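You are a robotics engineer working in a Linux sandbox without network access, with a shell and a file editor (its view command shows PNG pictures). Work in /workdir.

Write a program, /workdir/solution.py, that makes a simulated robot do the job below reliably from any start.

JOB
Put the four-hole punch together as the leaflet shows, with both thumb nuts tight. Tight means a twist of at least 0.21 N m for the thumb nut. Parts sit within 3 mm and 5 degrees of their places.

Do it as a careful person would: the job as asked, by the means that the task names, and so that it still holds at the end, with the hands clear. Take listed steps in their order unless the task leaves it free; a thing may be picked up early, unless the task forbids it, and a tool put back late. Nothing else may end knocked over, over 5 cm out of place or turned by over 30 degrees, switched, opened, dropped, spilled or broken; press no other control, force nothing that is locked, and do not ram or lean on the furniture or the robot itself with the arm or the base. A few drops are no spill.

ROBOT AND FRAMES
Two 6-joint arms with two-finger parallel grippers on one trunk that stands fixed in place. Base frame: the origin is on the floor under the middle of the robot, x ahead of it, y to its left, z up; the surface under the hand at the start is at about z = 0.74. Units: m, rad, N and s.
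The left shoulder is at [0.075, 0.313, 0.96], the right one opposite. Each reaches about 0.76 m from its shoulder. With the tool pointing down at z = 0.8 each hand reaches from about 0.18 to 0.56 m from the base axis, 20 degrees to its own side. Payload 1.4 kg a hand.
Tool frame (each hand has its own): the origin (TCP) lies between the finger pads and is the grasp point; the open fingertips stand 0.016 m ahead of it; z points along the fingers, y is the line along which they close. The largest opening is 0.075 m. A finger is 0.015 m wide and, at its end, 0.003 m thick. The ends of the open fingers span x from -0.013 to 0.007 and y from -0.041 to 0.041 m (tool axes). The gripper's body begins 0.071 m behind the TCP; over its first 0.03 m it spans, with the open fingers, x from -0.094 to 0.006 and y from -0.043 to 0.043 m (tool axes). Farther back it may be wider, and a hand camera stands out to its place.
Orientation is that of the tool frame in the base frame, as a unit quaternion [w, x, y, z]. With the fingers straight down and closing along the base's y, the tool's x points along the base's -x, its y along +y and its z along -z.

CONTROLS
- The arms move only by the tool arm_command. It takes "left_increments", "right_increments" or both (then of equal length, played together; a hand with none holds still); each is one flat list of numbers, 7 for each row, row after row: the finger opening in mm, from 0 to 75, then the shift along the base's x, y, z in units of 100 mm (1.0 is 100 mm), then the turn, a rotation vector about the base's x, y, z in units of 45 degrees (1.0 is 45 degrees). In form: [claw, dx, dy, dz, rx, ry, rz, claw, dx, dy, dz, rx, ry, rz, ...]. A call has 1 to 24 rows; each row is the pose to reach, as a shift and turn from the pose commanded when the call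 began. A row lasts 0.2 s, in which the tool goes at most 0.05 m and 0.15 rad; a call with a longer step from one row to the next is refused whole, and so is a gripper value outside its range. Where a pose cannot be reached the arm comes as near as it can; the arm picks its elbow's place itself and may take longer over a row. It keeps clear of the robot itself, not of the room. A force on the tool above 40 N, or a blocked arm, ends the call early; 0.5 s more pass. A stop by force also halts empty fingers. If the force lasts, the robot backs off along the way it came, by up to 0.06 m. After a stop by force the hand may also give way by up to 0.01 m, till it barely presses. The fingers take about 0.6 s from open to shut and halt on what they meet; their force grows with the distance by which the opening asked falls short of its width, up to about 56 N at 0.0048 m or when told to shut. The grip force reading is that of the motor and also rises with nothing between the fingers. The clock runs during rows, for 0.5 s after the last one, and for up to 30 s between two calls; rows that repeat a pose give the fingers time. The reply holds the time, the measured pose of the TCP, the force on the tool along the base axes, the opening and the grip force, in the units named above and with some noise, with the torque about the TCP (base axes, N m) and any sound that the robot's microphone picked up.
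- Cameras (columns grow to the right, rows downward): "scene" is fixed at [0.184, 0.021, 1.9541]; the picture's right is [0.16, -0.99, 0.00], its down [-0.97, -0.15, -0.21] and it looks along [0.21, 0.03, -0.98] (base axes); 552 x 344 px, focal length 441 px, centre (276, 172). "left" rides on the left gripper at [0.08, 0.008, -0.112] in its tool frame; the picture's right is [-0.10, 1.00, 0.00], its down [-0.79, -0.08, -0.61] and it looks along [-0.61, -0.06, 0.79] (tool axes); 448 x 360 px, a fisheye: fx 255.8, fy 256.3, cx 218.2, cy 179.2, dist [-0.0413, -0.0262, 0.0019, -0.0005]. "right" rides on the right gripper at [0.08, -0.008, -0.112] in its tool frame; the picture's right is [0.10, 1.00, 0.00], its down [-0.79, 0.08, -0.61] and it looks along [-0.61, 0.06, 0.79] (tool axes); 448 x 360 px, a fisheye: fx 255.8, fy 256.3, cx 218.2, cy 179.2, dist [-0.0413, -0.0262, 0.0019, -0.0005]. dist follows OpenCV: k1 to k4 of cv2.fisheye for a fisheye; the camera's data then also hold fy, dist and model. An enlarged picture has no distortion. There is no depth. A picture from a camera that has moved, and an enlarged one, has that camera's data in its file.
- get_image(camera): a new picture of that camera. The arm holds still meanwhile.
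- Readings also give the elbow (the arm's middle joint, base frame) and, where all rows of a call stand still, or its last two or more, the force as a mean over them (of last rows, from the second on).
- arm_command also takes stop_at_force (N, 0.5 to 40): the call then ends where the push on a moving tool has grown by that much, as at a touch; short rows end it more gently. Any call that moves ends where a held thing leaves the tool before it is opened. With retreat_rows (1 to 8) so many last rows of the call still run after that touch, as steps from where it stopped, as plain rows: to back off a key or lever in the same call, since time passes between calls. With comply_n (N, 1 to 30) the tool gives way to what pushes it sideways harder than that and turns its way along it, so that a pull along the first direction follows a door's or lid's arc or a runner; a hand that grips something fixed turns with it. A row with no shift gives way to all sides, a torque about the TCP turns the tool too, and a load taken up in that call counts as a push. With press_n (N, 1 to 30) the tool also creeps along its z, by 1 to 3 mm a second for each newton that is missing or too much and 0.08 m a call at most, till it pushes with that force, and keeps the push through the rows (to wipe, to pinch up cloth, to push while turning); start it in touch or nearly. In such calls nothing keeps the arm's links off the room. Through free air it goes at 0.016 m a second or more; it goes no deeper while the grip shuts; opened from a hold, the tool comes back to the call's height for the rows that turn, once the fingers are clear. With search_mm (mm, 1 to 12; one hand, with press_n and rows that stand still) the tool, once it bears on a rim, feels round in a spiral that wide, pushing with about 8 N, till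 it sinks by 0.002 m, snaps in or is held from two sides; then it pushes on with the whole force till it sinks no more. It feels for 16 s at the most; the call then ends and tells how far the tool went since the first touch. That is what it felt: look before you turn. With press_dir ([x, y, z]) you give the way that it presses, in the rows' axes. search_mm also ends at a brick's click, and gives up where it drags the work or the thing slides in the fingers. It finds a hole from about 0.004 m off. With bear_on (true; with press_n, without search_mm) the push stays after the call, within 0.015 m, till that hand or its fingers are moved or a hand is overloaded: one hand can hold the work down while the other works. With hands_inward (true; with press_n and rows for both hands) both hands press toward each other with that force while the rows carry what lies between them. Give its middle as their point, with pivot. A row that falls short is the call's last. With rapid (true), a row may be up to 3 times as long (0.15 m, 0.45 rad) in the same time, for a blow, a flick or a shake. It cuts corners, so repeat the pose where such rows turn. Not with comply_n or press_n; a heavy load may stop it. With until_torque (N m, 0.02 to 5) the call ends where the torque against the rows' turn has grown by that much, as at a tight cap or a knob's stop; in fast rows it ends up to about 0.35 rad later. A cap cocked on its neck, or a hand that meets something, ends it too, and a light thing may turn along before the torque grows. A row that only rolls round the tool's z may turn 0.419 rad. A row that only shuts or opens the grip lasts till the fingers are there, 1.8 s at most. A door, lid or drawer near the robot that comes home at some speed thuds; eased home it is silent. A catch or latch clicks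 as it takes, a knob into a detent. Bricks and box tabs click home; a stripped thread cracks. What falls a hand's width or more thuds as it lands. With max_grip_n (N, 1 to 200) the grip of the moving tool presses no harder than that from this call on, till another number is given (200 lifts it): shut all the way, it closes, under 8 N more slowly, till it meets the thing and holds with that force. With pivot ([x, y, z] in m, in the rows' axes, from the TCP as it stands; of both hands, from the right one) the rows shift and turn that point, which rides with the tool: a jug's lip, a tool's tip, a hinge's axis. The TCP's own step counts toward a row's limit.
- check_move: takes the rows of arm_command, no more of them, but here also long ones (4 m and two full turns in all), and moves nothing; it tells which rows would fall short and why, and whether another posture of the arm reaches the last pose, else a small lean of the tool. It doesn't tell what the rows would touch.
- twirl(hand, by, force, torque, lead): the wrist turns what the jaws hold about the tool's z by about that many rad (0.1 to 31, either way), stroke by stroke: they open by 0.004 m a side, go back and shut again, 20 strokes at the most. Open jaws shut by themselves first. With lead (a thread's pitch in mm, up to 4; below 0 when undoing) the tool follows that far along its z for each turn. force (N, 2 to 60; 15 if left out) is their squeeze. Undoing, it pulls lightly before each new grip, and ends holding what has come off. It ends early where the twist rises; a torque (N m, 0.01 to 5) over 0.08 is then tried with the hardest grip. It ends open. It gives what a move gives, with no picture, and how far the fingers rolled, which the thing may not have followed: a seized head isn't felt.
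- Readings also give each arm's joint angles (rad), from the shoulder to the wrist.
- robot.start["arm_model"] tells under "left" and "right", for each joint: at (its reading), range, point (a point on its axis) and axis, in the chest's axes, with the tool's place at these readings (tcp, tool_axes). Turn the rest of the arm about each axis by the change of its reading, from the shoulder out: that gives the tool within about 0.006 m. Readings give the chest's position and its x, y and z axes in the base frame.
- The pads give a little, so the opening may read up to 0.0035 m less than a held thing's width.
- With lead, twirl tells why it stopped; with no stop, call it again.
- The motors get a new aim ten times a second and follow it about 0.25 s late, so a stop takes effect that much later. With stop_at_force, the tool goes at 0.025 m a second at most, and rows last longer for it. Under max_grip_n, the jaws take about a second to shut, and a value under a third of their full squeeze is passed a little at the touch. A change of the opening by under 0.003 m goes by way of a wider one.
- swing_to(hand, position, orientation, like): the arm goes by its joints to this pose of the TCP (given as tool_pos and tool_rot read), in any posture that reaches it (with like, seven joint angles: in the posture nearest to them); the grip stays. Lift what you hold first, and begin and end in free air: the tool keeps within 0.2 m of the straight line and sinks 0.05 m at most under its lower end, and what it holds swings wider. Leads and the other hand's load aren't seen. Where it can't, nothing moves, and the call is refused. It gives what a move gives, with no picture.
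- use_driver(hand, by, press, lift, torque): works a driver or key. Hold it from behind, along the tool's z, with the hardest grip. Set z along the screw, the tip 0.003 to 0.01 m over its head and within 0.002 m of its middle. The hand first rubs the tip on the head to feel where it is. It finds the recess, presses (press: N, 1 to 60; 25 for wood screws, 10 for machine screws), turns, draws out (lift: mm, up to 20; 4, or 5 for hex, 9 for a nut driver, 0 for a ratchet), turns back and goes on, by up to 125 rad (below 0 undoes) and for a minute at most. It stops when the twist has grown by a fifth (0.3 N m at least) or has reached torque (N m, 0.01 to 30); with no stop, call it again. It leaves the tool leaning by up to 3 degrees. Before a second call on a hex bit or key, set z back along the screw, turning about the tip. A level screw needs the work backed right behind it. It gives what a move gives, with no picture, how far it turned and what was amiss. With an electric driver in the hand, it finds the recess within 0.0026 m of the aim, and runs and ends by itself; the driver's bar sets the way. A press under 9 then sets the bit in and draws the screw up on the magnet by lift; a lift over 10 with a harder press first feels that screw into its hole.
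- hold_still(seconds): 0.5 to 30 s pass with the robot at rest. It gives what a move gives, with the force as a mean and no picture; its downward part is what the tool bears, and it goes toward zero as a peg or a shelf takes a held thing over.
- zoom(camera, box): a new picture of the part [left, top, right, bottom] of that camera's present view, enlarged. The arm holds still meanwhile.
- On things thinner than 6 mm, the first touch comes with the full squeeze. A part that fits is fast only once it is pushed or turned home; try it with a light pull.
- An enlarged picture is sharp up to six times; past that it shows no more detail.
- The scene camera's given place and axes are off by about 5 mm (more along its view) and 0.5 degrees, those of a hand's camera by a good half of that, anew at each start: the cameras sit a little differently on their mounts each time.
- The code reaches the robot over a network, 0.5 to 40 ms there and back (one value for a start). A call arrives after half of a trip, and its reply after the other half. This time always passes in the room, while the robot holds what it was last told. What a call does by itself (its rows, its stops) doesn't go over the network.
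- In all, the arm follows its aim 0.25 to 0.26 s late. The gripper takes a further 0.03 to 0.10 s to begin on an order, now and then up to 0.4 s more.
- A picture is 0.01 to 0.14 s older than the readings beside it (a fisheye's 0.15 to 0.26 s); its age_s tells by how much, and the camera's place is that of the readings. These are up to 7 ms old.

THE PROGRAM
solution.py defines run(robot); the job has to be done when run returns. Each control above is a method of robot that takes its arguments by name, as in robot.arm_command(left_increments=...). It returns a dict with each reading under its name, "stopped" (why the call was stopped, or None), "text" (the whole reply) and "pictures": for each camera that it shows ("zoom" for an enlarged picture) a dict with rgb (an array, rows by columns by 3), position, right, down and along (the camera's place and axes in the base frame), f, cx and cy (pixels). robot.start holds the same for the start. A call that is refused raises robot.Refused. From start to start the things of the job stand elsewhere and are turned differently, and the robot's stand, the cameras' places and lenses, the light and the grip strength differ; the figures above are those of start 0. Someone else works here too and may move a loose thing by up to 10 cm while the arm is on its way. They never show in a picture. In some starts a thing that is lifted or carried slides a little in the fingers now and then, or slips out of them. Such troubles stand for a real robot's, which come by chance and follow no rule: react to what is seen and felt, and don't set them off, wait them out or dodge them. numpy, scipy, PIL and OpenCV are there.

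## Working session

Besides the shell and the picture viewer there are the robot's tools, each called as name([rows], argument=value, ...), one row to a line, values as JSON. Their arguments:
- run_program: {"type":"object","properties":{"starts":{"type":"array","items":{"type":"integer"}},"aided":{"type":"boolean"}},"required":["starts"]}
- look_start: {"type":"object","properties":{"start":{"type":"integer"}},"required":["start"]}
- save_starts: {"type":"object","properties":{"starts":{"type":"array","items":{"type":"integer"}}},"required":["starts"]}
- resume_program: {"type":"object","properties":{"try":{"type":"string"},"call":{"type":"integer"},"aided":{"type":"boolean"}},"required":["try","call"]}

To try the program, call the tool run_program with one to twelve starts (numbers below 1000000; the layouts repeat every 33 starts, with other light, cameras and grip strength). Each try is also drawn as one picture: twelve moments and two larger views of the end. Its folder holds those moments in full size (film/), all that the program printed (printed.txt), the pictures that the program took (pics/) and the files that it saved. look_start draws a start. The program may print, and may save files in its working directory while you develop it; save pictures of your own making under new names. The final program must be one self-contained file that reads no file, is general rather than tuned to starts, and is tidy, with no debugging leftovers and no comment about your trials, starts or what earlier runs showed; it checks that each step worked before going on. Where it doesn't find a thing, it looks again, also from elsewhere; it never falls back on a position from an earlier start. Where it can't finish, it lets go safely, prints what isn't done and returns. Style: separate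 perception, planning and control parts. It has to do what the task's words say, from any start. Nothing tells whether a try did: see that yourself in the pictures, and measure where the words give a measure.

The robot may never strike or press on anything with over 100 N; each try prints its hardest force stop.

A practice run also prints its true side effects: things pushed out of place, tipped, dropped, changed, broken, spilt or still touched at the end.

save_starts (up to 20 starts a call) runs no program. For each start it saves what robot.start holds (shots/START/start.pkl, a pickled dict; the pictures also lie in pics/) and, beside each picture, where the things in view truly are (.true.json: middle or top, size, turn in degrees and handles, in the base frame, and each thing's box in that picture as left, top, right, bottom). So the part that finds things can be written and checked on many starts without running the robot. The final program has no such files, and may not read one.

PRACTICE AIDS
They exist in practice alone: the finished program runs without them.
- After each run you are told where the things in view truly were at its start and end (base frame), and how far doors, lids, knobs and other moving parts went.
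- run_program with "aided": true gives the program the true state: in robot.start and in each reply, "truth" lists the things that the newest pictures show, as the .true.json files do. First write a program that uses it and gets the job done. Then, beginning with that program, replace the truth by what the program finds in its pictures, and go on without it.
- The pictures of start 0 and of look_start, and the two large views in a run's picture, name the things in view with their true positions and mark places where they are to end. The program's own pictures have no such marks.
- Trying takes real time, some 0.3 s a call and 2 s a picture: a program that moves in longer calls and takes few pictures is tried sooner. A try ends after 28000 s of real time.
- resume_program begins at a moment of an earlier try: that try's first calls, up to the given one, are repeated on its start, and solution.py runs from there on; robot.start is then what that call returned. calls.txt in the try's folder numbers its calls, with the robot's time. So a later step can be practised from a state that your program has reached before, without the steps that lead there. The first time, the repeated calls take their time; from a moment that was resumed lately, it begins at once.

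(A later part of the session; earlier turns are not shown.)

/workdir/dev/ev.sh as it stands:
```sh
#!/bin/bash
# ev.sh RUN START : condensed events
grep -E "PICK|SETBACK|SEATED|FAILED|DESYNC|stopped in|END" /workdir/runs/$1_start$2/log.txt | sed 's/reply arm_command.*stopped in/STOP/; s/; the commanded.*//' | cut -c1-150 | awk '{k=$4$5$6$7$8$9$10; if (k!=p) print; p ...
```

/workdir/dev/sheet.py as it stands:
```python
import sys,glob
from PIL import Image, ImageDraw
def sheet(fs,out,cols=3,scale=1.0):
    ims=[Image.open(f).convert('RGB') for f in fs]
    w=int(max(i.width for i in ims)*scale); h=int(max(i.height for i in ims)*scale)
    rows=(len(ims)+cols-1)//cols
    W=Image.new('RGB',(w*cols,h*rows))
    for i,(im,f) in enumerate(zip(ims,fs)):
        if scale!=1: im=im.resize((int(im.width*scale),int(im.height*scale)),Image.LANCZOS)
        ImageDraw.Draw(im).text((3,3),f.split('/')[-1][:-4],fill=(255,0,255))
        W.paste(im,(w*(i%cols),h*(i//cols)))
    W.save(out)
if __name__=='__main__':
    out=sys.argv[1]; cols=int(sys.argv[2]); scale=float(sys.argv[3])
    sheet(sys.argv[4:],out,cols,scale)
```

```bash
cd /workdir && for s in 7 17 18; do echo == $s; dev/ev.sh 039 $s | cut -c1-130; done
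```

```text
== 7
   68   50  108 PICK die left [402.5 550.1 749. ] tilt 0 cost 1.1 pitch 0 elbow 1.33 final
  151   52  135 PICK die left [595.3 218.4 748. ] tilt 0 cost 2.6 pitch 7 elbow 0.89 final
  203   53  161 PICK die left [616.5  43.9 748.7] tilt 0 cost 6.0 pitch 37 elbow 0.99 final
  236   55  184 PICK die left [654.  461.4 748.2] tilt 0 cost 6.2 pitch 38 elbow 0.96 final
  274   56  207 PICK paper bed left [485.1 282.6 749.2] tilt 0 cost 2.0 pitch 15 elbow 1.59 final
  340   58  244 PICK collar left [305.6 374.6 746.8] tilt 0 cost 2.2 pitch 0 elbow 2.08 final
  382   62  268 SETBACK the collar isn't seen on its seat
  412   81  317 PICK collar left [474.6 182.1 774.5] tilt 0 cost 2.9 pitch 8 elbow 1.34 final
  442   81  324 SETBACK the fingers missed the collar
  476  102  376 PICK collar left [304.5 111.  749.1] tilt 0 cost 2.2 pitch 0 elbow 1.83 final
  750  104  452 SETBACK the collar doesn't go into its seat
  792  108  510 PICK collar left [350.  -0. 746.] tilt 0 cost 2.4 pitch 0 elbow 1.40 final
 1079  111  592 SETBACK the collar doesn't go into its seat
 1133  117  651 PICK collar right [350.  -0. 746.] tilt 0 cost 3.4 pitch 15 elbow 1.44 final
 1179  120  674 PICK collar left [243.   23.8 751.7] tilt 90 cost 10.8 pitch 37 elbow 1.21 relay
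 1192  124  682 SETBACK the collar has gone from its place
 1226  150  734 PICK collar left [486.1 157.4 777.5] tilt 3 cost 6.9 pitch 25 elbow 1.62 final
 1296  154  757 PICK guide bar right [ 489.2 -174.3  748. ] tilt 0 cost 10.5 pitch 38 elbow 1.82 final
 1347  156  787 PICK thumb nut right [ 438.  -449.7  747. ] tilt 0 cost 10.5 pitch 15 elbow 1.49 final
 1586  158  883   STOP row 10 (right hand): the torque grew by the amount asked
 1594  158  889   STOP row 2 (right hand): the held thing left the tool
 1594  158  889   nut setback the right arm was stopped: stopped in row 2 (right hand): the held thing left the tool
 1602  158  894   STOP row 3 (right hand): the torque grew by the amount asked
 1624  158  911 DESYNC [-4.5 10.4 -1.6 -0.4  0.3 -1.2] [0.3 0.5 1.7 0.1 0.1 0.1] [0.3 0.5 1.6 0.2 0.1 0.1]
 1624  160  913 PICK thumb nut right [ 423.2 -311.5  751.4] tilt 28 cost 7.8 pitch 17 elbow 1.76 relay
 1656  161  930 PICK thumb nut left [288.  -34.  746.5] tilt 0 cost 2.2 pitch 0 elbow 1.35 final
 1664  163  935 SETBACK the thumb nut lies differently
 1670  163  938 PICK thumb nut left [284.2 -49.4 747.5] tilt 0 cost 2.2 pitch 0 elbow 1.25 final
 1689  164  948   STOP row 19 (left hand): the held thing left the tool
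 1689  164  948 SETBACK the left arm was stopped: stopped in row 19 (left hand): the held thing left the tool
 1693  164  951 PICK thumb nut left [389.8  64.5 746.5] tilt 0 cost 2.2 pitch 0 elbow 1.47 final
 1695  164  952 DESYNC [ 1.7  9.8 -6.4 -1.  -1.  -2.1] [-0.5  0.6  1.3  0.9  0.   1.1] [-0.6  0.6  1.3  0.9  0.   1. ]
 1702  166  960 SETBACK the thumb nut lies differently
 1706  166  963 PICK thumb nut left [382.5  18.3 751.4] tilt 0 cost 2.2 pitch 0 elbow 1.31 final
 1877  168 1028 SETBACK the thumb nut doesn't take on its thread
 1925  173 1087 PICK thumb nut left [350.    0.  746.5] tilt 0 cost 2.2 pitch 0 elbow 1.34 final
 1933  175 1091 SETBACK the thumb nut lies differently
 1949  178 1096 PICK thumb nut right [348.    3.6 747.6] tilt 180 cost 15.6 pitch 53 elbow 2.20 relay
 1983  180 1113 PICK thumb nut left [350. -70. 754.] tilt 90 cost 7.9 pitch 53 elbow 2.10 relay
 2016  185 1130 PICK thumb nut left [318.  304.  746.5] tilt 0 cost 2.1 pitch 0 elbow 2.08 final
 2173  186 1193   STOP row 16 (left hand): the torque grew by the amount asked
 2197  186 1212 DESYNC [-2.9 12.8  1.3  0.8  0.8 -1.8] [-0.5  0.4  1.7  0.4  0.6  1.1] [-0.5  0.4  1.7  0.4  0.6  1.1]
 2198  187 1214 PICK spring left [388.5 376.3 758.4] tilt 0 cost 1.4 pitch 0 elbow 1.69 final
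 2248  190 1241 PICK spring left [368.8 145.9 754.1] tilt 0 cost 1.6 pitch 0 elbow 1.65 final
 2297  192 1267 PICK spring left [504.2 342.5 752.9] tilt 0 cost 2.9 pitch 23 elbow 1.64 final
 2333  195 1290 PICK spring left [512.3 537.5 753.4] tilt 0 cost 5.9 pitch 30 elbow 1.44 final
 2349  196 1300 FAILED call cap
 2372  197 1311 END peak 207
== 17
   66   57  108 PICK die left [319.2 535.  751. ] tilt 0 cost 0.7 pitch 0 elbow 1.55 final
  132   59  131 PICK die left [458.5  95.7 750.8] tilt 0 cost 1.0 pitch 0 elbow 1.14 final
  168   61  154 PICK die left [612.8 346.8 748.8] tilt 0 cost 2.8 pitch 23 elbow 0.81 final
  206   62  177 PICK die left [604.6  93.9 748.3] tilt 0 cost 4.2 pitch 30 elbow 0.84 final
  241   64  200 PICK paper bed left [452.9 289.  749.2] tilt 0 cost 1.0 pitch 8 elbow 1.50 final
  304   65  235 PICK collar left [712.2 364.  746. ] tilt 0 cost 9.7 pitch 45 elbow 0.73 final
  359   67  260 PICK collar left [785.3 345.5 745.2] tilt 0 cost 2.3 pitch 55 elbow 0.62 rake
  384   69  271 PICK collar left [748.7 337.9 743.3] tilt 1 cost 54.6 pitch 40 elbow 0.57 rake
  401   70  280 SETBACK the collar lies differently
  407   71  283 PICK collar left [773.3 351.7 750.7] tilt 0 cost -3.5 pitch 60 elbow 0.52 rake
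  413   73  287 SETBACK the collar lies differently
  421   73  290 SETBACK no collar is within reach
  450   87  339 PICK collar left [781.3 345.8 745.6] tilt 0 cost 1.0 pitch 50 elbow 0.52 rake
  488   87  350 SETBACK no collar is within reach
  518  106  399 PICK collar left [781.1 344.4 745.5] tilt 0 cost 0.9 pitch 50 elbow 0.52 rake
  560  107  410 PICK collar left [745.2 337.4 743.3] tilt 1 cost 54.1 pitch 40 elbow 0.64 rake
  580  109  420 PICK collar left [708.6 324.1 743.3] tilt 1 cost 52.0 pitch 30 elbow 0.63 rake
  591  110  428 SETBACK the collar lies differently
  597  111  431 PICK collar left [767.3 334.3 750.5] tilt 0 cost 20.5 pitch 52 elbow 0.41 relay
  606  111  435 SETBACK the collar lies differently
  612  112  438 SETBACK no collar is within reach
  642  135  487 PICK collar left [777.1 343.2 745.3] tilt 0 cost 1.3 pitch 50 elbow 0.58 rake
  691  137  498 PICK collar left [739.8 337.1 743.7] tilt 1 cost 55.1 pitch 40 elbow 0.70 rake
  710  138  508 PICK collar left [703.2 323.8 743.7] tilt 1 cost 52.0 pitch 30 elbow 0.63 rake
  736  140  519 PICK collar left [664.2 323.8 743.7] tilt 1 cost 50.9 pitch 20 elbow 0.68 rake
  747  142  527 SETBACK the collar lies differently
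  747  142  527 FAILED the collar lies differently
  762  142  532 END peak 207
== 18
   67   50  108 PICK die left [455.4 362.4 754.3] tilt 0 cost 1.9 pitch 0 elbow 1.33 final
  152   53  136 PICK die left [440.8 453.8 749.2] tilt 0 cost 3.0 pitch 22 elbow 1.70 final
  189   54  159 PICK die left [519.6 447.8 749.4] tilt 0 cost 5.2 pitch 30 elbow 1.48 final
  236   56  185 PICK die right [657.2 -39.5 748.4] tilt 0 cost 8.4 pitch 45 elbow 0.75 final
  293   57  213 PICK paper bed left [453.4 196.  749.2] tilt 0 cost 5.1 pitch 30 elbow 1.87 final
  347   59  244 PICK collar left [624.7  56.8 746.1] tilt 0 cost 7.3 pitch 38 elbow 0.76 final
  397   61  269 PICK collar left [617.2 330.  748.6] tilt 23 cost 9.6 pitch 35 elbow 0.72 relay
  412   61  276 SETBACK the fingers missed the collar
  447   64  328 PICK collar left [655.3 363.6 745.9] tilt 0 cost 8.3 pitch 38 elbow 0.90 relay
  483   65  346 PICK collar right [368. -74. 746.] tilt 0 cost 2.2 pitch 0 elbow 1.49 final
  536   66  372 PICK guide bar right [ 444.6 -324.4  748. ] tilt 0 cost 1.5 pitch 8 elbow 1.52 final
  579   68  400 PICK thumb nut right [ 310.  -481.3  751.3] tilt 0 cost 1.0 pitch 0 elbow 1.79 final
  803   69  491   STOP row 4 (right hand): the torque grew by the amount asked
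  822   70  508 DESYNC [ 1.4 -4.5 -0.  -1.3  2.3 -1.1] [0.  0.2 2.  0.  0.3 0.4] [0.  0.2 2.  0.  0.3 0.4]
  823   71  510 PICK thumb nut right [ 441.  -409.7  751.5] tilt 0 cost 9.0 pitch 15 elbow 1.53 relay
  860   72  529 PICK thumb nut left [352.   66.  746.5] tilt 0 cost 3.3 pitch 8 elbow 1.55 final
 1009   73  592   STOP row 12 (left hand): the torque grew by the amount asked
 1037   73  617 DESYNC [ 2.4  6.7  3.6  0.5  0.8 -2.2] [-0.6  0.6  1.3  0.6  0.4  0.9] [-0.6  0.6  1.3  0.7  0.4  0.9]
 1038   74  619 PICK spring left [415.8 399.8 753.7] tilt 0 cost 2.0 pitch 15 elbow 1.74 final
 1088   78  646 PICK spring left [549.  138.4 753. ] tilt 0 cost 3.4 pitch 23 elbow 1.07 final
 1135   81  672 PICK spring left [628.4 107.8 752.8] tilt 0 cost 6.5 pitch 38 elbow 0.89 final
 1171   87  695 PICK spring left [477.3 252.1 747. ] tilt 89 cost 37.9 pitch 0 elbow 1.14 rake
 1193   90  705 PICK spring left [437.1 252.1 746.3] tilt 90 cost 37.8 pitch 0 elbow 1.28 rake
 1200   94  709 SETBACK the spring lies differently
 1208   97  712 PICK spring left [436.9 243.4 747.5] tilt 90 cost 16.2 pitch 38 elbow 1.98 relay
 1244   99  730 PICK spring right [386.  176.  747.4] tilt 90 cost 12.0 pitch 38 elbow 1.19 final
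 1290  106  754 PICK pin right [ 565.  -208.6  766.6] tilt 0 cost 2.0 pitch 15 elbow 0.81 final
 1345  108  783 PICK pin right [ 628.  -432.4  764.3] tilt 0 cost 4.3 pitch 30 elbow 0.77 final
 1395  116  811 SETBACK the pin doesn't sit right
 1395  116  811 PICK pin right [ 638.7 -187.8  764.5] tilt 0 cost 4.4 pitch 30 elbow 0.73 final
 1494  119  866 SETBACK the pin doesn't go into its seat
 1561  129  938 SETBACK the spring isn't seen on its seat
 1627  140 1037 PICK spring left [497.9 659.3 746.5] tilt 92 cost -20.0 pitch 20 elbow 0.67 rake
 1651  144 1046 SETBACK the spring has gone from its place
 1688  147 1098 SETBACK no spring is within reach
 1778  156 1204 PICK pin right [352.   66.  764.5] tilt 0 cost 1.7 pitch 0 elbow 1.06 final
 1881  159 1261 SETBACK the pin doesn't go into its seat
 1914  160 1300 FAILED call cap
 1917  160 1301 END peak 242
```

```bash
cd /workdir && awk '$3>=244 && $3<=452' runs/039_start7/log.txt | grep -v "blob\|cand" | cut -c1-210 | head -150
```

```text
  340   58  244  ref 0.79 941 [-1.2 -4.9 -0.3  5.9 -4.4 -5.4] sd [4.3 4.3 4.3 0.7 0.5 0.7]
  340   58  244  done paper bed 43 2 0.81 [34.7  1.2  1.4 -0.2  0.6  1.4] True truth [493.  46. 767.] tilt 0 yaw -83.0 err [  7.5 -23.4  -3.1]
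  340   58  244 PUNCH MOVED [ -6.8  -6.1  -1.2   7.8 -19.   -4.5]
  340   58  244 SEATED paper bed
  340   58  244 PICK collar left [305.6 374.6 746.8] tilt 0 cost 2.2 pitch 0 elbow 2.08 final
  345   58  248   close 2 t0 729 c0.94 e0.69 fit 0.92
  345   58  248  delta [ 3.7  6.3 -0.   1.6 -0.2 -0.7] truth [306. 378. 746.] tilt 0 yaw 159.0 err [ 1.2 -3.6  0.1]
  352   58  251  closed 0.0204 58.8 miss [-0.9  0.7 -0.4  1.2  0.   1.7]
  354   58  253  held [-1.1  0.  11.3] [-2.8 -0.7  0.  -0.9 -0.1  0.9] 0.87 truth [306. 379. 775.] tilt 0 yaw 160.0 err [ 1.9 -3.8 -0.2]
  357   59  255  held [-2.  -0.1 12.2] [-1.6 -1.7 -0.  -0.  -0.   0.1] 0.92 truth [485. 189. 835.] tilt 1 yaw -164.0 err [ 1.7 -7.2 -0.9]
  357   59  256  ref 0.61 1150 [ 2.  -1.8 -1.8 -5.4 -1.5 -0.6] sd [4.  3.  1.6 0.2 0.3 0.5]
  362   59  257   settled [ 3.7  1.2 -1.9 -1.3  0.8 43.3]
  363   59  258   gap [27.8 27.8] [ 3.6  1.3 -1.9 -1.3  2.1 27.8] [0.7, -0.4, -0.4]
  368   59  259   gap [11.1 11.1] [ 3.5  1.   0.9 -1.8  2.9 11.1] [-1.4, 0.1, -0.3]
  371   59  260   gap [-0.8 -0.8] [ 0.6  0.4  0.9 -1.6  2.5 -0.8] [0.5, -0.2, 1.4]
  376   59  264  ref 0.54 1150 [ 5.5 17.1  4.4  0.2  7.1  1.5] sd [3.5 2.  1.5 0.2 0.2 0.5]
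  378   59  266  ref 0.56 1068 [  0.1 -15.2  -2.5  -1.2  10.5  -1.2] sd [2.5 1.6 2.5 0.4 0.2 0.3]
  378   60  266  seat wide 0.16 -> 0.34 [-156.4  -96.1   -1.3    2.    -3.4    2.1] [234.2 312.3  21.3   6.5  -9.    7.4]
  378   60  266  done collar 50 2 0.34 [234.2 312.3  21.3   6.5  -9.    7.4] False truth [475. 187. 774.] tilt 0 yaw -162.0 err [-2.4 -0.7  6.7]
  382   60  268  ref 0.63 1158 [-10.8 -11.6  -4.3   2.9   1.8  -2. ] sd [1.7 2.2 1.7 0.3 0.1 0.2]
  382   62  268  seat wide 0.16 -> 0.29 [-184.6 -114.9    0.     2.4   -4.3    2.4] [ 95.1 157.7  -3.9  10.5 -10.8   3.6]
  382   62  268  done collar 52 3 0.29 [ 95.1 157.7  -3.9  10.5 -10.8   3.6] False truth [475. 187. 774.] tilt 0 yaw -162.0 err [-0.4 -1.9  1.1]
  382   62  268 SETBACK the collar isn't seen on its seat
  412   80  317 found collar [474.6 182.1 774.5] tilt 0 truth [475. 187. 774.] tilt 0 yaw -162.0 err [-0.4 -4.9  0.5]
  412   81  317 PICK collar left [474.6 182.1 774.5] tilt 0 cost 2.9 pitch 8 elbow 1.34 final
  435   81  321   close 2 t0 649 c0.71 e0.74 fit 0.91
  435   81  321  delta [ 5.4  5.8  0.   1.2 -0.5 -0.9] truth [475. 187. 774.] tilt 0 yaw -162.0 err [ 0.8 -5.4 -0.4]
  442   81  324  closed 0.0003 40.3 miss [-43.4  18.  -12.8  -3.5 -10.4 -31.3]
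  442   81  324 SETBACK the fingers missed the collar
  476  101  376 found collar [243.   23.8 751.7] tilt 90 truth [305. 115. 746.] tilt 0 yaw -9.0 err [-62.  -91.2   5.7]
  476  102  376 PICK collar left [304.5 111.  749.1] tilt 0 cost 2.2 pitch 0 elbow 1.83 final
  501  102  380   close 2 t0 696 c0.91 e0.68 fit 0.89
  501  102  380  delta [-4.7  4.  -0.   1.5 -4.4 -3.2] truth [305. 115. 746.] tilt 0 yaw -9.0 err [ 1.  -8.4 -0.1]
  508  102  383  closed 0.0202 58.6 miss [-2.8 -3.7 -2.5  2.  -0.4  2. ]
  510  102  385  held [-1.9 -0.  11. ] [-0.7  5.6  0.  -0.  -0.1 -0.1] 0.96 truth [306. 113. 774.] tilt 0 yaw -7.0 err [ 0.8 -7.8  0.6]
  514  102  387  held [-2.  -0.1 11. ] [ 0.   0.8 -0.  -0.  -0.   0.1] 0.90 truth [485. 185. 835.] tilt 1 yaw 89.0 err [ 2.4 -5.2 -1.2]
  514  102  388  ref 0.61 1152 [ 3.3 15.3  4.3 -4.   0.4 -0.1] sd [4.  3.2 1.8 0.3 0.2 0.6]
  518  102  389   settled [ 1.9  3.8 -1.3 -0.8  0.9 42.5]
  520  102  390   gap [29.5 29.5] [ 1.8  3.8 -1.3 -1.   1.4 29.6] [-0.9, 0.2, 0.3]
  524  102  391   gap [11.6 11.6] [ 7.1  5.1 -4.  -1.8  3.  11.6] [0.9, -0.6, 0.3]
  528  102  392   gap [9.4 9.4] [-2.9  4.2 -3.  -1.9  3.1  9.4] [-2.0, -0.2, 5.5]
  539  102  394   gap [9.5 9.5] [-14.5   4.   -2.8  -3.6   2.9   9.5] [-0.7, 0.3, 5.8]
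  544  102  395   gap [9.5 9.5] [-4.   9.2 -0.9 -4.5  2.5  9.6] [-1.1, 0.8, 5.4]
  555  102  397   gap [9.7 9.7] [-9.5  7.9 -0.9 -4.5  2.8  9.8] [-1.6, 0.4, 5.8]
  560  102  398   gap [9.6 9.6] [-1.4 10.  -5.4 -4.7  2.6  9.7] [-1.4, 1.6, 5.6]
  562  102  400  held [-2.  -0.1 11.1] [-0.5 -2.4 -0.   0.   0.  -0.1] 0.91 truth [479. 184. 829.] tilt 0 yaw 91.0 err [ 1.2 -6.8 -0.1]
  562  103  401  ref 0.66 1185 [ 3.4  5.  -4.6 -1.6  5.2  1. ] sd [3.8 2.6 1.7 0.2 0.2 0.5]
  567  103  402   settled [ 3.4  1.9 -1.3  1.3 -0.3 42.8]
  568  103  403   gap [35.3 35.3] [-3.2 -1.  -1.3  1.7 -0.1 35.3] [0.5, 0.3, 4.6]
  580  103  406   gap [25.6 25.6] [ 1.2  4.5 -1.1 -5.3  3.2 25.7] [2.5, -0.7, -0.3]
  585  103  407   gap [9.9 9.9] [ 4.   4.9  3.3 -5.5  3.7 10. ] [0.7, 0.3, 1.6]
  588  103  408   gap [8.8 8.8] [-10.1   9.1  -0.7  -6.    2.    8.9] [-2.2, 0.5, 3.6]
  599  103  410   gap [8.6 8.6] [-6.8  7.  -5.3 -7.   3.5  8.7] [0.1, 0.2, 5.5]
  604  103  411   gap [8.7 8.7] [-6.7  6.7 -2.6 -7.3  2.4  8.8] [-1.7, 0.5, 5.6]
  615  103  413   gap [8.4 8.4] [-7.6  4.7 -1.  -8.3  3.4  8.5] [-4.9, 0.5, 4.7]
  620  103  414   gap [8.7 8.7] [-10.6  11.3  -2.3  -8.9   1.4   8.8] [0.2, -0.2, 6.7]
  622  103  416  held [-1.9 -0.1 11. ] [-1.2 -1.5 -0.   0.  -0.   0.1] 0.92 truth [475. 186. 830.] tilt 1 yaw 92.0 err [ 2.  -7.2 -0.9]
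  622  103  417  ref 0.71 1149 [ 3.7 -1.7  0.7 -0.6  7.6 -0.3] sd [3.8 2.5 1.6 0.2 0.2 0.5]
  627  103  418   settled [ 0.1 -0.8  1.4 -0.9  0.3 44.5]
  628  103  419   gap [35.5 35.5] [ 1.1  0.7 -3.  -2.6  0.5 35.5] [-1.4, 1.7, 4.4]
  640  103  422   gap [35.5 35.5] [-5.2  2.6 -2.8 -1.6  0.9 35.5] [1.2, 0.5, 5.9]
  642  103  424  held [-1.9 -0.1 11. ] [-0.1 -1.  -0.   0.   0.  -0.1] 0.87 truth [477. 198. 829.] tilt 0 yaw 92.0 err [ 2.2 -5.4  0.1]
  642  103  425  ref 0.87 1257 [-1.   1.3  4.8 -0.4  4.8  0.4] sd [3.2 2.4 1.3 0.2 0.1 0.4]
  647  103  426   settled [ 4.6  3.  -1.1 -3.9  1.9 43.7]
  648  103  427   gap [35.2 35.2] [-4.6 -0.7 -2.9 -3.8 -0.4 35.2] [0.7, -0.4, 4.0]
  660  103  430   gap [25.6 25.6] [-1.6 -2.1  1.5  1.  -0.2 25.6] [0.4, -0.5, 0.9]
  664  103  431   gap [10.3 10.3] [-2.   5.1  1.8 -0.3 -0.8 10.3] [-0.5, 0.4, -0.1]
  668  103  432   gap [8.7 8.7] [-9.2  4.9 -2.5 -0.9 -1.7  8.7] [-1.3, 0.7, 4.3]
  678  103  434   gap [8.7 8.7] [-9.8  7.6 -2.4 -1.5 -2.   8.7] [-2.1, 0.5, 4.8]
  684  103  435   gap [8.8 8.8] [-7.   8.3 -0.6 -1.1 -2.1  8.7] [-0.5, 0.5, 5.0]
  694  103  437   gap [8.6 8.6] [-9.   4.6 -0.8 -1.8 -2.1  8.5] [-0.9, 1.1, 5.5]
  700  103  438   gap [8.6 8.6] [-8.7  9.2 -0.6 -1.7 -2.4  8.6] [0.0, 0.5, 4.8]
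  702  103  440  held [-1.9 -0.1 10.9] [ 0.  -0.1  0.   0.  -0.   0.1] 0.91 truth [480. 204. 829.] tilt 0 yaw 93.0 err [ 1.  -7.6 -0.7]
  702  103  441  ref 0.85 1165 [-0.5  5.  -4.  -0.5 -1.5  0.1] sd [3.4 2.6 1.4 0.2 0.1 0.4]
  706  103  442   settled [-2.2  0.9  3.4  4.  -1.3 44.9]
  708  103  443   gap [27.9 27.9] [ 0.8  5.7  1.8  1.3  0.3 27.9] [-2.2, 0.5, 1.0]
  712  104  444   gap [10.7 10.7] [-2.1  0.1  3.3  0.7 -1.2 10.7] [1.2, 0.1, 0.2]
  716  104  445   gap [8.7 8.7] [-9.1  4.7 -0.8  0.7 -2.   8.7] [-0.6, 0.4, 4.5]
  726  104  447   gap [8.4 8.4] [-9.1  4.6 -2.5  0.2 -2.1  8.4] [-2.0, 1.3, 5.3]
  732  104  448   gap [8.4 8.4] [-6.3  5.2 -0.8  0.1 -2.2  8.4] [-0.5, 0.5, 5.1]
  742  104  450   gap [8.7 8.7] [-10.1   2.8  -2.6  -0.1  -1.8   8.7] [0.0, 0.7, 6.8]
  748  104  451   gap [8.7 8.7] [-9.   4.5 -0.8 -0.  -2.   8.7] [0.4, 1.1, 5.9]
  750  104  452 SETBACK the collar doesn't go into its seat
```

```bash
cd /workdir && awk '$3>=200 && $3<=244' runs/039_start7/log.txt | grep -v "blob\|cand" | cut -c1-210 | head -60; ls runs/039_start7/dbg | head -100 | tr '\n' ' '
```

```text
  266   55  200   settled [ 2.7  7.4 -4.4 -2.4 -0.3  9.6]
  268   55  201   gap [0.1 0.1] [ 1.3  3.1 -2.8 -1.6  0.3  0.1] [-1.6, 0.0, 0.6]
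  272   56  205  ref 0.81 678 [-4.9 -5.3 -3.1  0.3 -0.4  1.7] sd [1.5 1.9 1.3 0.2 0.1 0.2]
  274   56  207  ref 0.72 745 [ 2.2 -3.7 -0.8  0.6 -0.5 -0.7] sd [1.8 1.4 2.9 0.4 0.1 0.3]
  274   56  207  done die 29 2 0.72 [ 0.9 11.1 -0.  -0.2  0.4  0.2] True truth [515. -72. 759.] tilt 0 yaw 7.0 err [ 0.1 -9.3 -0.1]
  274   56  207 SEATED die
  274   56  207 PICK paper bed left [485.1 282.6 749.2] tilt 0 cost 2.0 pitch 15 elbow 1.59 final
  280   56  211  bar 0.99 1415 [ 8.8 -0.4  0.8  0.6 -0.6 -0.9]
  280   56  211  bar 0.92 1362 [ 6.2  0.5 -0.   0.4 -0.3 -0.5]
  280   56  211  delta [15.   0.1  0.7  1.  -0.9 -1.3] truth [485. 287. 749.] tilt 0 yaw 1.0 err [ 1.1 -5.4 -1.2]
  287   56  214  closed 0.0575 59.4 miss [ 2.2  0.6  0.9  1.5 -0.2  1.9]
  289   56  216  held [-1.5  0.   9.1] [1.4 2.9 0.5 0.2 0.  0.5] 0.91 truth [486. 287. 774.] tilt 0 yaw 1.0 err [ 1.6 -5.6  0.3]
  296   56  218 balance [ 2.3 -2.8  0.6  2.5 -0.3  0.8] weight [2.5 1.8 1.4]
  296   56  219  ref 0.86 1348 [-2.3 -2.2  7.1  0.3 -2.   1.2] sd [3.5 3.7 3.  0.3 0.1 0.4]
  299   57  221  held [-1.4  0.1  9.5] [ 7.6 -2.6 -2.8 -0.4 -0.3  0.8] 0.90 truth [493.  43. 834.] tilt 1 yaw -82.0 err [ 0.8 -5.6  0. ]
  303   57  222   settled [-1.9 -0.5  1.8 -2.3  1.5 54.4]
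  305   57  224  held [-1.4  0.1  9.5] [ 7.6 16.2 -4.9 -0.2 -0.4  0.7] 0.89 truth [491.  46. 812.] tilt 1 yaw -82.0 err [ 1.4 -6.2 -0.3]
  305   57  224   gap [43.2 43.5] [ 7.  -1.  -0.2 -1.9  1.  43.4] [1.7, -1.4, 1.3]
  307   57  226  held [-1.4  0.1  9.5] [ 4.8 20.7 -4.5 -0.1 -0.3  0.6] 0.87 truth [491.  47. 811.] tilt 2 yaw -82.0 err [ 2.1 -6.8 -0.5]
  307   57  226   gap [43.  41.5] [ 7.3  4.8  2.4 -2.1  1.7 42.3] [1.2, -0.8, -0.3]
  320   57  230  held [-1.4  0.1  9.5] [ 5.7 29.3 -5.2 -0.1 -0.3  0.5] 0.86 truth [492.  46. 800.] tilt 2 yaw -83.0 err [ 2.2 -5.5 -0.3]
  320   57  230   gap [35.5 26.2] [-3.8 29.5  0.1 -2.   2.6 30.9] [1.3, -1.1, -2.1]
  323   57  232  held [-1.7 -0.2 10.1] [-0.2 -0.1 -0.1 -0.  -0.   0. ] 0.83 truth [493.  47. 795.] tilt 0 yaw -83.0 err [ 0.6 -7.5 -0.5]
  323   57  232   gap [25.  26.3] [-7.7 -4.4 -4.3 -0.9  1.7 25.6] [-1.0, 1.6, -2.8]
  326   57  234  held [-1.7 -0.2 10.1] [ 0.9 -0.1 -0.  -0.  -0.  -0. ] 0.85 truth [492.  47. 785.] tilt 0 yaw -83.0 err [ 1.8 -7.  -0. ]
  326   57  234   gap [16.  16.5] [-2.  -1.7 -1.  -1.3  1.6 16.2] [0.6, 0.6, -1.9]
  329   57  236  held [-1.7 -0.2 10.1] [-3.7 -0.5  1.   0.1  0.1 -0.3] 0.85 truth [492.  47. 772.] tilt 0 yaw -83.0 err [ 1.1 -7.1  0.9]
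  329   57  236   gap [3.3 4.4] [ 0.  -3.5 -6.4 -0.9  1.3  3.8] [1.5, -0.2, -1.8]
  332   57  238  held [-1.7 -0.2 10.1] [-3.7  0.7  1.   0.2  0.1 -0.2] 0.81 truth [493.  46. 768.] tilt 0 yaw -83.0 err [ 0.8 -7.1 -0.5]
  332   57  238   gap [-2. -1.] [-0.3 -3.3 -3.6 -0.3  1.9 -1.5] [0.6, -1.5, -1.8]
  336   58  242  ref 0.95 728 [ -3.2   0.9  -8.    1.5 -12.4  -0.4] sd [2.8 4.6 1.1 0.3 2.3 0.3]
  340   58  244  ref 0.79 941 [-1.2 -4.9 -0.3  5.9 -4.4 -5.4] sd [4.3 4.3 4.3 0.7 0.5 0.7]
  340   58  244  done paper bed 43 2 0.81 [34.7  1.2  1.4 -0.2  0.6  1.4] True truth [493.  46. 767.] tilt 0 yaw -83.0 err [  7.5 -23.4  -3.1]
  340   58  244 PUNCH MOVED [ -6.8  -6.1  -1.2   7.8 -19.   -4.5]
  340   58  244 SEATED paper bed
  340   58  244 PICK collar left [305.6 374.6 746.8] tilt 0 cost 2.2 pitch 0 elbow 2.08 final
0001_bar.jpg 0002_pre.jpg 0003_held.jpg 0004_held.jpg 0005_ref.jpg 0006_ref.jpg 0007_ref.jpg 0008_done.jpg 0009_pre.jpg 0010_held.jpg 0011_held.jpg 0012_ref.jpg 0013_ref.jpg 0014_ref.jpg 0015_done.jpg 0016_pre.jpg 0017_held.jpg 0018_held.jpg 0019_ref.jpg 0020_ref.jpg 0021_ref.jpg 0022_done.jpg 0023_pre.jpg 0024_held.jpg 0025_held.jpg 0026_ref.jpg 0027_ref.jpg 0028_ref.jpg 0029_done.jpg 0030_pre.jpg 0031_held.jpg 0032_ref.jpg 0033_held.jpg 0034_held.jpg 0035_held.jpg 0036_held.jpg 0037_held.jpg 0038_held.jpg 0039_held.jpg 0040_held.jpg 0041_ref.jpg 0042_ref.jpg 0043_done.jpg 0044_pre.jpg 0045_held.jpg 0046_held.jpg 0047_ref.jpg 0048_ref.jpg 0049_ref.jpg 0050_done.jpg 0051_ref.jpg 0052_done.jpg 0054_pre.jpg 0056_pre.jpg 0057_held.jpg 0058_held.jpg 0059_ref.jpg 0060_held.jpg 0061_ref.jpg 0062_held.jpg 0063_ref.jpg 0064_held.jpg 0065_ref.jpg 0066_held.jpg 0067_ref.jpg 0068_held.jpg 0069_held.jpg 0071_pre.jpg 0072_held.jpg 0073_held.jpg 0074_ref.jpg 0075_held.jpg 0076_ref.jpg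 0077_held.jpg 0078_ref.jpg 0079_held.jpg 0080_ref.jpg 0081_held.jpg 0082_ref.jpg 0083_held.jpg 0084_held.jpg 0086_pre.jpg 0087_held.jpg 0088_held.jpg 0089_ref.jpg 0090_ref.jpg 0091_ref.jpg 0092_done.jpg 0093_pre.jpg 0096_pre.jpg 0097_held.jpg 0098_held.jpg 0099_ref.jpg 0100_ref.jpg 0101_ref.jpg 0102_done.jpg 0103_pre.jpg 0104_held.jpg 0105_ref.jpg 0106_held.jpg 
```

```bash
cd /workdir && cat src/c_vision.py
```

```text
from b_shapes import *  #DBG


# =============================================================================
# Perception: pictures, colours and edges
# =============================================================================

def paint_hull(image, pixels, value):
    cv2.fillConvexPoly(image, cv2.convexHull(np.round(pixels * 8).astype(np.int32)), value, shift=3)


class View:
    """An enlarged picture with its camera's pose, the table's colour in it and a mask of the hand."""

    DIRECTIONS = 8

    def __init__(self, picture, camera, table=None, hand=()):
        self.rgb = np.asarray(picture["rgb"])
        self.focal = float(picture["f"])
        self.centre = np.array([picture["cx"], picture["cy"]]) - 0.5
        self.camera = camera
        self.table = table
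        self.masked = self.silhouette(hand, 2 + 0.006 * self.focal)
        self._edge_maps = {}

    def crop(self, points, margin):
        """The part of the view within a margin, in metres, around some points."""
        pixels, size = self.project(points), np.array(self.rgb.shape[1::-1])
        spare = margin / self.pixel_size(np.mean(points, 0)) + 8
        low = np.clip(pixels.min(0) - spare, 0, size - 32).astype(int)
        high = np.clip(pixels.max(0) + spare, low + 32, size).astype(int)
        window = np.s_[low[1]:high[1], low[0]:high[0]]
        cx, cy = self.centre - low + 0.5
        part = View(dict(rgb=self.rgb[window], f=self.focal, cx=cx, cy=cy), self.camera, self.table)
        part.masked = self.masked[window]
        if self.table is not None:
            part.materials = self.materials[window]
        return part

    def nudged(self, pixels):
        """The view with all that it projects moved by so many pixels."""
        view = copy.copy(self)
        view.centre = self.centre + pixels
        return view

    def moved(self, motion):
        view = copy.copy(self)
        view.camera = motion @ self.camera
        return view

    @property
    def eye(self):
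        return self.camera[:3, 3]

    def local(self, points):
        return (np.asarray(points) - self.eye) @ self.camera[:3, :3]

    def project(self, points):
        local = self.local(points)
        return self.centre + self.focal * local[..., :2] / np.maximum(local[..., 2:], 5 * MM)

    def rays(self, pixels):
        slopes = (np.asarray(pixels, float) - self.centre) / self.focal
        return unit(np.concatenate([slopes, np.ones_like(slopes[..., :1])], -1) @ self.camera[:3, :3].T)

    def ground(self, pixels, height):
        """Where the pixels' rays meet the level plane at that height."""
        rays = self.rays(pixels)
        return self.eye + rays * ((height - self.eye[2]) / np.minimum(rays[..., 2:], -1e-3))

    def pixel_size(self, point):
        return max(self.local(point)[2], 0.02) / self.focal

    def takes_in(self, thing):
        """Whether some of a thing may lie in the picture."""
        pixels = self.project(thing.bounds)
        return (pixels.min(0) < self.rgb.shape[1::-1]).all() and (pixels.max(0) > 0).all()

    def silhouette(self, pieces, margin=0):
        """A mask of convex pieces, grown by the margin in pixels."""
        mask = np.zeros(self.rgb.shape[:2], np.uint8)
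        for corners in pieces:
            if self.local(corners)[:, 2].max() > 5 * MM:
                paint_hull(mask, self.project(corners), 1)
        size = 2 * int(round(margin)) + 1
        return cv2.dilate(mask, np.ones((size, size), np.uint8)) > 0

    def shows(self, pixels):
        """Which pixels lie inside the picture and not on the hand."""
        height, width = self.rgb.shape[:2]
        inside = (pixels > 2).all(-1) & (pixels < [width - 3, height - 3]).all(-1)
        return inside & ~self.at(self.masked, pixels)

    def at(self, image, pixels):
        """The values of a picture-sized array at the nearest pixels."""
        columns = np.clip(pixels[..., 0] + 0.5, 0, image.shape[1] - 1).astype(int)
        rows = np.clip(pixels[..., 1] + 0.5, 0, image.shape[0] - 1).astype(int)
        return image[rows, columns]

    @cached_property
    def materials(self):
        """The material at each pixel, judged by its colour against the table's."""
        tone = np.log((cv2.GaussianBlur(self.rgb, (0, 0), 0.8).astype(np.float32) + 6) / np.float32(self.table + 6))
        tone = cv2.transform(tone, np.float32([[1, 0, -1], [1, -1, 0], [1 / 3, 1 / 3, 1 / 3]]))
        samples = tone[::6, ::6].reshape(-1, 3)
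        bare = (np.abs(samples) < [0.15, 0.1, 0.6]).all(1)
        if bare.mean() > 0.2:
            tone -= np.median(samples[bare], 0)
        warm, red, light = cv2.split(tone)
        materials = np.full(warm.shape, BARE, np.uint8)
        materials[(warm < -0.1) | (light > 0.45)] = STEEL
        materials[(light < -0.8) & (warm < 0.12)] = BLACK
        materials[(warm < -0.38) & (red < -0.15) & (light < -0.25)] = BLUE
        materials[(warm > 0.25) & (red > 0.11)] = WOOD
        materials[(warm > 0.22) & (red < 0.33 * warm)] = YELLOW
        materials[(red > 0.45) & (red > 0.7 * warm)] = RED
        materials[self.masked] = HIDDEN
        return materials

    def unexplained(self, things):
        """The materials, with those that known things account for hidden; the guide bar's top covers the bed."""
        materials = self.materials.copy()
        tops = [thing.bounds[1::2] for thing in things if thing.kind is GUIDE and thing.seated]
        for thing in things:
            if thing.kind.materials == (WOOD,) or not self.takes_in(thing):
                continue
            margin = min(2.5 * MM / self.pixel_size(thing.middle), 10) + 1
            covered = self.silhouette(thing.pieces, margin)
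            if thing.kind is BED and tops:
                covered &= ~ndimage.minimum_filter(self.silhouette(tops), 2 * int(margin) + 1)
            own = np.isin(np.arange(8), thing.kind.materials + (BARE,))
            materials[covered] = np.where(own, HIDDEN, np.arange(8))[materials[covered]]
        return materials

    @cached_property
    def smooth(self):
        return cv2.GaussianBlur(np.sqrt(self.rgb.astype(np.float32) / 255), (0, 0), 0.8)

    @cached_property
    def _gradient(self):
        """The strength of the edge at each pixel, and twice its direction as a unit vector."""
        gx = cv2.Sobel(self.smooth, cv2.CV_32F, 1, 0, scale=1 / 8)
        gy = cv2.Sobel(self.smooth, cv2.CV_32F, 0, 1, scale=1 / 8)
        add = np.ones((1, 3), np.float32)
        cosine, sine = cv2.transform(gx * gx - gy * gy, add), cv2.transform(2 * gx * gy, add)
        square = cv2.magnitude(cosine, sine) + 1e-12
        return np.sqrt(square), cosine / square, sine / square

    @cached_property
    def faint(self):
        """The strength of an edge that just stands out from the grain."""
        return max(0.008, 2.5 * float(np.median(self._gradient[0][::4, ::4])))

    def edge_maps(self, scale):
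        """For each direction, a map (shrunk by the scale) of how near such an edge lies."""
        if scale not in self._edge_maps:
            strength, cosine, sine = self._gradient
            clear = strength ** 2 / (strength ** 2 + (2 * self.faint) ** 2)
            maps = []
            for angle in np.arange(self.DIRECTIONS) * 2 * np.pi / self.DIRECTIONS:
                agree = np.maximum(cosine * float(np.cos(angle)) + sine * float(np.sin(angle)), 0)
                pooled = cv2.dilate(clear * agree ** 3, np.ones((scale, scale), np.uint8),
                                    anchor=(0, 0))[::scale, ::scale]
                maps.append(cv2.GaussianBlur(pooled, (3, 3), 0.7))
            self._edge_maps[scale] = np.array(maps)
        return self._edge_maps[scale]

    def nearest_edges(self, pixels, normals, reach):
        """The offset along each normal to the most likely edge, and that edge's strength."""
        steps = np.arange(-np.ceil(reach) - 2, np.ceil(reach) + 3)
        lines = (pixels[:, None] + normals[:, None] * steps[:, None]).astype(np.float32)
        profile = cv2.remap(self.smooth, lines[..., 0], lines[..., 1], cv2.INTER_LINEAR,
                            borderMode=cv2.BORDER_REPLICATE)
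        slope = np.sqrt(np.square(profile[:, 2:] - profile[:, :-2]).sum(2)) / 2
        before, here, after = slope[:, :-2], slope[:, 1:-1], slope[:, 2:]
        merit = np.sqrt(here) * np.exp(-0.5 * (steps[2:-2] / reach) ** 2) * (here >= before) * (here >= after)
        index = np.arange(len(pixels)), merit.argmax(1)
        before, here, after = before[index], here[index], after[index]
        offsets = steps[2:-2][index[1]] + 0.5 * (before - after) / np.minimum(before - 2 * here + after, -1e-9)
        _, cosine, sine = self._gradient
        found = pixels + normals * offsets[:, None]
        agree = (self.at(cosine, found) * (normals[:, 0] ** 2 - normals[:, 1] ** 2)
                 + self.at(sine, found) * 2 * normals[:, 0] * normals[:, 1])
        return offsets, here * (merit[index] > 0) * (agree > 0.5)


@dataclass
class Trace:
    """The points of a shape's edges that one view can show."""

    view: View
    points: np.ndarray
    pixels: np.ndarray
    normals: np.ndarray
    lengths: np.ndarray

    @classmethod
    def of(cls, view, shape, place, others=()):
        points, steps = shape.edges(carry(inverse(place), view.eye))
        points, steps = carry(place, points), steps @ place[:3, :3].T
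        keep = view.shows(view.project(points)) & (view.local(points)[:, 2] > 0.02)
        points, steps = points[keep], steps[keep]
        for other in others:
            if len(points) and view.takes_in(other):
                keep = ~other.hides(points, view.eye)
                points, steps = points[keep], steps[keep]
        along = view.project(points + steps / 2) - view.project(points - steps / 2)
        return cls(view, points, view.project(points), unit(along)[:, ::-1] * [-1, 1],
                   np.linalg.norm(along, axis=1))

    def thinned(self, most):
        step = 1 + len(self.points) // most
        return Trace(self.view, self.points[::step], self.pixels[::step], self.normals[::step],
                     self.lengths[::step] * step)

    def support(self, pixels, tolerance):
        """The length of edge that the picture bears out, for each of many places of the points."""
        scale = int(np.clip(np.ceil(tolerance / self.view.pixel_size(self.points.mean(0))), 2, 12))
        maps = self.view.edge_maps(scale)
        angles = np.arctan2(self.normals[:, 1], self.normals[:, 0])
        bins = np.round(angles / np.pi * len(maps)).astype(int) % len(maps)
        cells = np.clip((pixels + 0.5) / scale, 0, np.array(maps.shape[:0:-1]) - 1).astype(int)
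        return maps[bins, cells[..., 1], cells[..., 0]] @ self.lengths

    def gradient(self):
        """How far each point moves along its normal, in pixels, for a shift in space."""
        local = self.view.local(self.points)
        slope = (self.normals * local[:, :2]).sum(1) / local[:, 2]
        return (np.c_[self.normals, -slope] * self.view.focal / local[:, 2:]) @ self.view.camera[:3, :3].T


@dataclass
class Fit:
    """A pose found from edges, how well they fix it, and the share of them that was there."""

    place: np.ndarray
    information: np.ndarray
    share: float
    length: float


def edge_scores(views, shape, place, twists, step, others=()):
    """How well the pictures' edges agree with the shape at each of many nearby poses."""
    total, weight = np.zeros(len(twists)), 1e-9
    moves = twisted(place, twists) @ inverse(place)
    for view in views:
        trace = Trace.of(view, shape, place, others).thinned(250)
        if len(trace.points):
            points = trace.points @ moves[:, :3, :3].transpose(0, 2, 1) + moves[:, None, :3, 3]
            total += trace.support(view.project(points), step)
            weight += trace.lengths.sum()
    return total / weight


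def refine(views, shape, place, spread, reach, others=(), expected=None):
    """Fit a shape's pose to the edges that lie within reach of it.

    The spread holds the standard deviations, in turn and shift, of the pose around the expected one,
    or else is the inverse of their covariance.
    """
    expected = place if expected is None else expected
    prior = spread if np.ndim(spread) == 2 else np.diag(1 / np.square(spread))
    fit = Fit(place, np.zeros((6, 6)), 0.0, 0.0)
    for part in (1, 0.6, 0.35, 0.2, 0):
        rows = []
        for view in views:
            trace = Trace.of(view, shape, fit.place, others)
            if len(trace.points):
                size = view.pixel_size(trace.points.mean(0))
                span = max(2.0, 0.3 * MM / size, part * reach / size)
                offsets, strengths = view.nearest_edges(trace.pixels, trace.normals, span)
                gradient = trace.gradient()
                trust = np.clip(strengths / view.faint - 0.7, 0, 2) / 2
                rows.append(np.c_[np.cross(trace.points - fit.place[:3, 3], gradient), gradient, offsets,
                                  trust, trace.lengths, np.full(len(trust), span), np.full(len(trust), size)])
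        if not rows:
            break
        rows = np.vstack(rows)
        jacobian, (offsets, trust, lengths, spans, sizes) = rows[:, :6], rows[:, 6:].T
        worth = trust * lengths / np.maximum(8, 3 * MM / sizes) / np.maximum(1, 0.15 * MM / sizes) ** 2
        pull = prior @ twist_between(fit.place, expected)
        twist = np.zeros(6)
        for softness in (1.0, 0.5, 0.3, 0.25, 0.25):
            errors = offsets - jacobian @ twist
            weights = worth / (1 + (errors / np.maximum(0.7, softness * spans)) ** 2)
            information = jacobian.T @ (jacobian * weights[:, None])
            twist = np.linalg.solve(information + prior, jacobian.T @ (weights * offsets) + pull)
        found = (trust > 0.15) & (np.abs(errors) < np.maximum(1.2, 0.35 * MM / sizes))
        fit = Fit(twisted(fit.place, twist), information, lengths @ found / lengths.sum(), lengths @ sizes)
    return fit


def locate(views, shape, place, spread, reach, others=(), swing=0.0, level=True):
    """Find a shape that lies within reach of a pose, turned about z by no more than the swing."""
    while reach > 2.5 * MM:
        step = reach / 5
        shifts = np.arange(-5, 6) * step
        count = int(np.ceil(swing * 0.12 / step))
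        twists = grid([0], [0], np.linspace(-swing, swing, 2 * count + 1), shifts, shifts, [0] if level else shifts)
        scores = edge_scores(views, shape, place, twists, step, others)
        scores *= 1 - 0.03 * np.sum(twists[:, 3:] ** 2, 1) / reach ** 2
        place = twisted(place, twists[scores.argmax()])
        reach, swing = 1.1 * step, swing / max(count, 1)
    return refine(views, shape, place, spread, max(reach, 2 * MM), others)


def locate_coil(views, place, spread, shifts, others=()):
    """Find a spring by its wire at one of some shifts from a pose; it may be spun any way."""
    coil, twists, starts = Coil(), np.c_[0 * shifts, shifts], []
    for spun in place @ pose(about(2, np.arange(8) * np.pi / 4)):
        scores = edge_scores(views, coil, spun, twists, 0.5 * MM, others)
        starts.append((scores.max(), twisted(spun, twists[scores.argmax()])))
    starts.sort(key=lambda start: -start[0])
    return max((refine(views, coil, start, spread, MM, others) for _, start in starts[:4]), key=lambda fit: fit.share)


def table_colour(views):
    """The colour of the table: the commonest light one over its middle."""
    spots = grid(np.linspace(0.28, 0.66, 40), np.linspace(-0.55, 0.55, 100), [TABLE])
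    colours = []
    for view in views:
        pixels = view.project(spots)
        colours.append(view.at(view.rgb, pixels[view.shows(pixels)]).astype(float))
    colours = np.vstack(colours)
    brightness = colours.sum(1)
    return np.median(colours[brightness >= np.percentile(brightness, 50)], 0)
```

```bash
cd /workdir && python3 dev/sheet.py /tmp/w/s.png 2 1.0 runs/039_start7/dbg/0041_ref.jpg runs/039_start7/dbg/0042_ref.jpg runs/039_start7/dbg/0047_ref.jpg runs/039_start7/dbg/0048_ref.jpg
```

```text
(no output)
```

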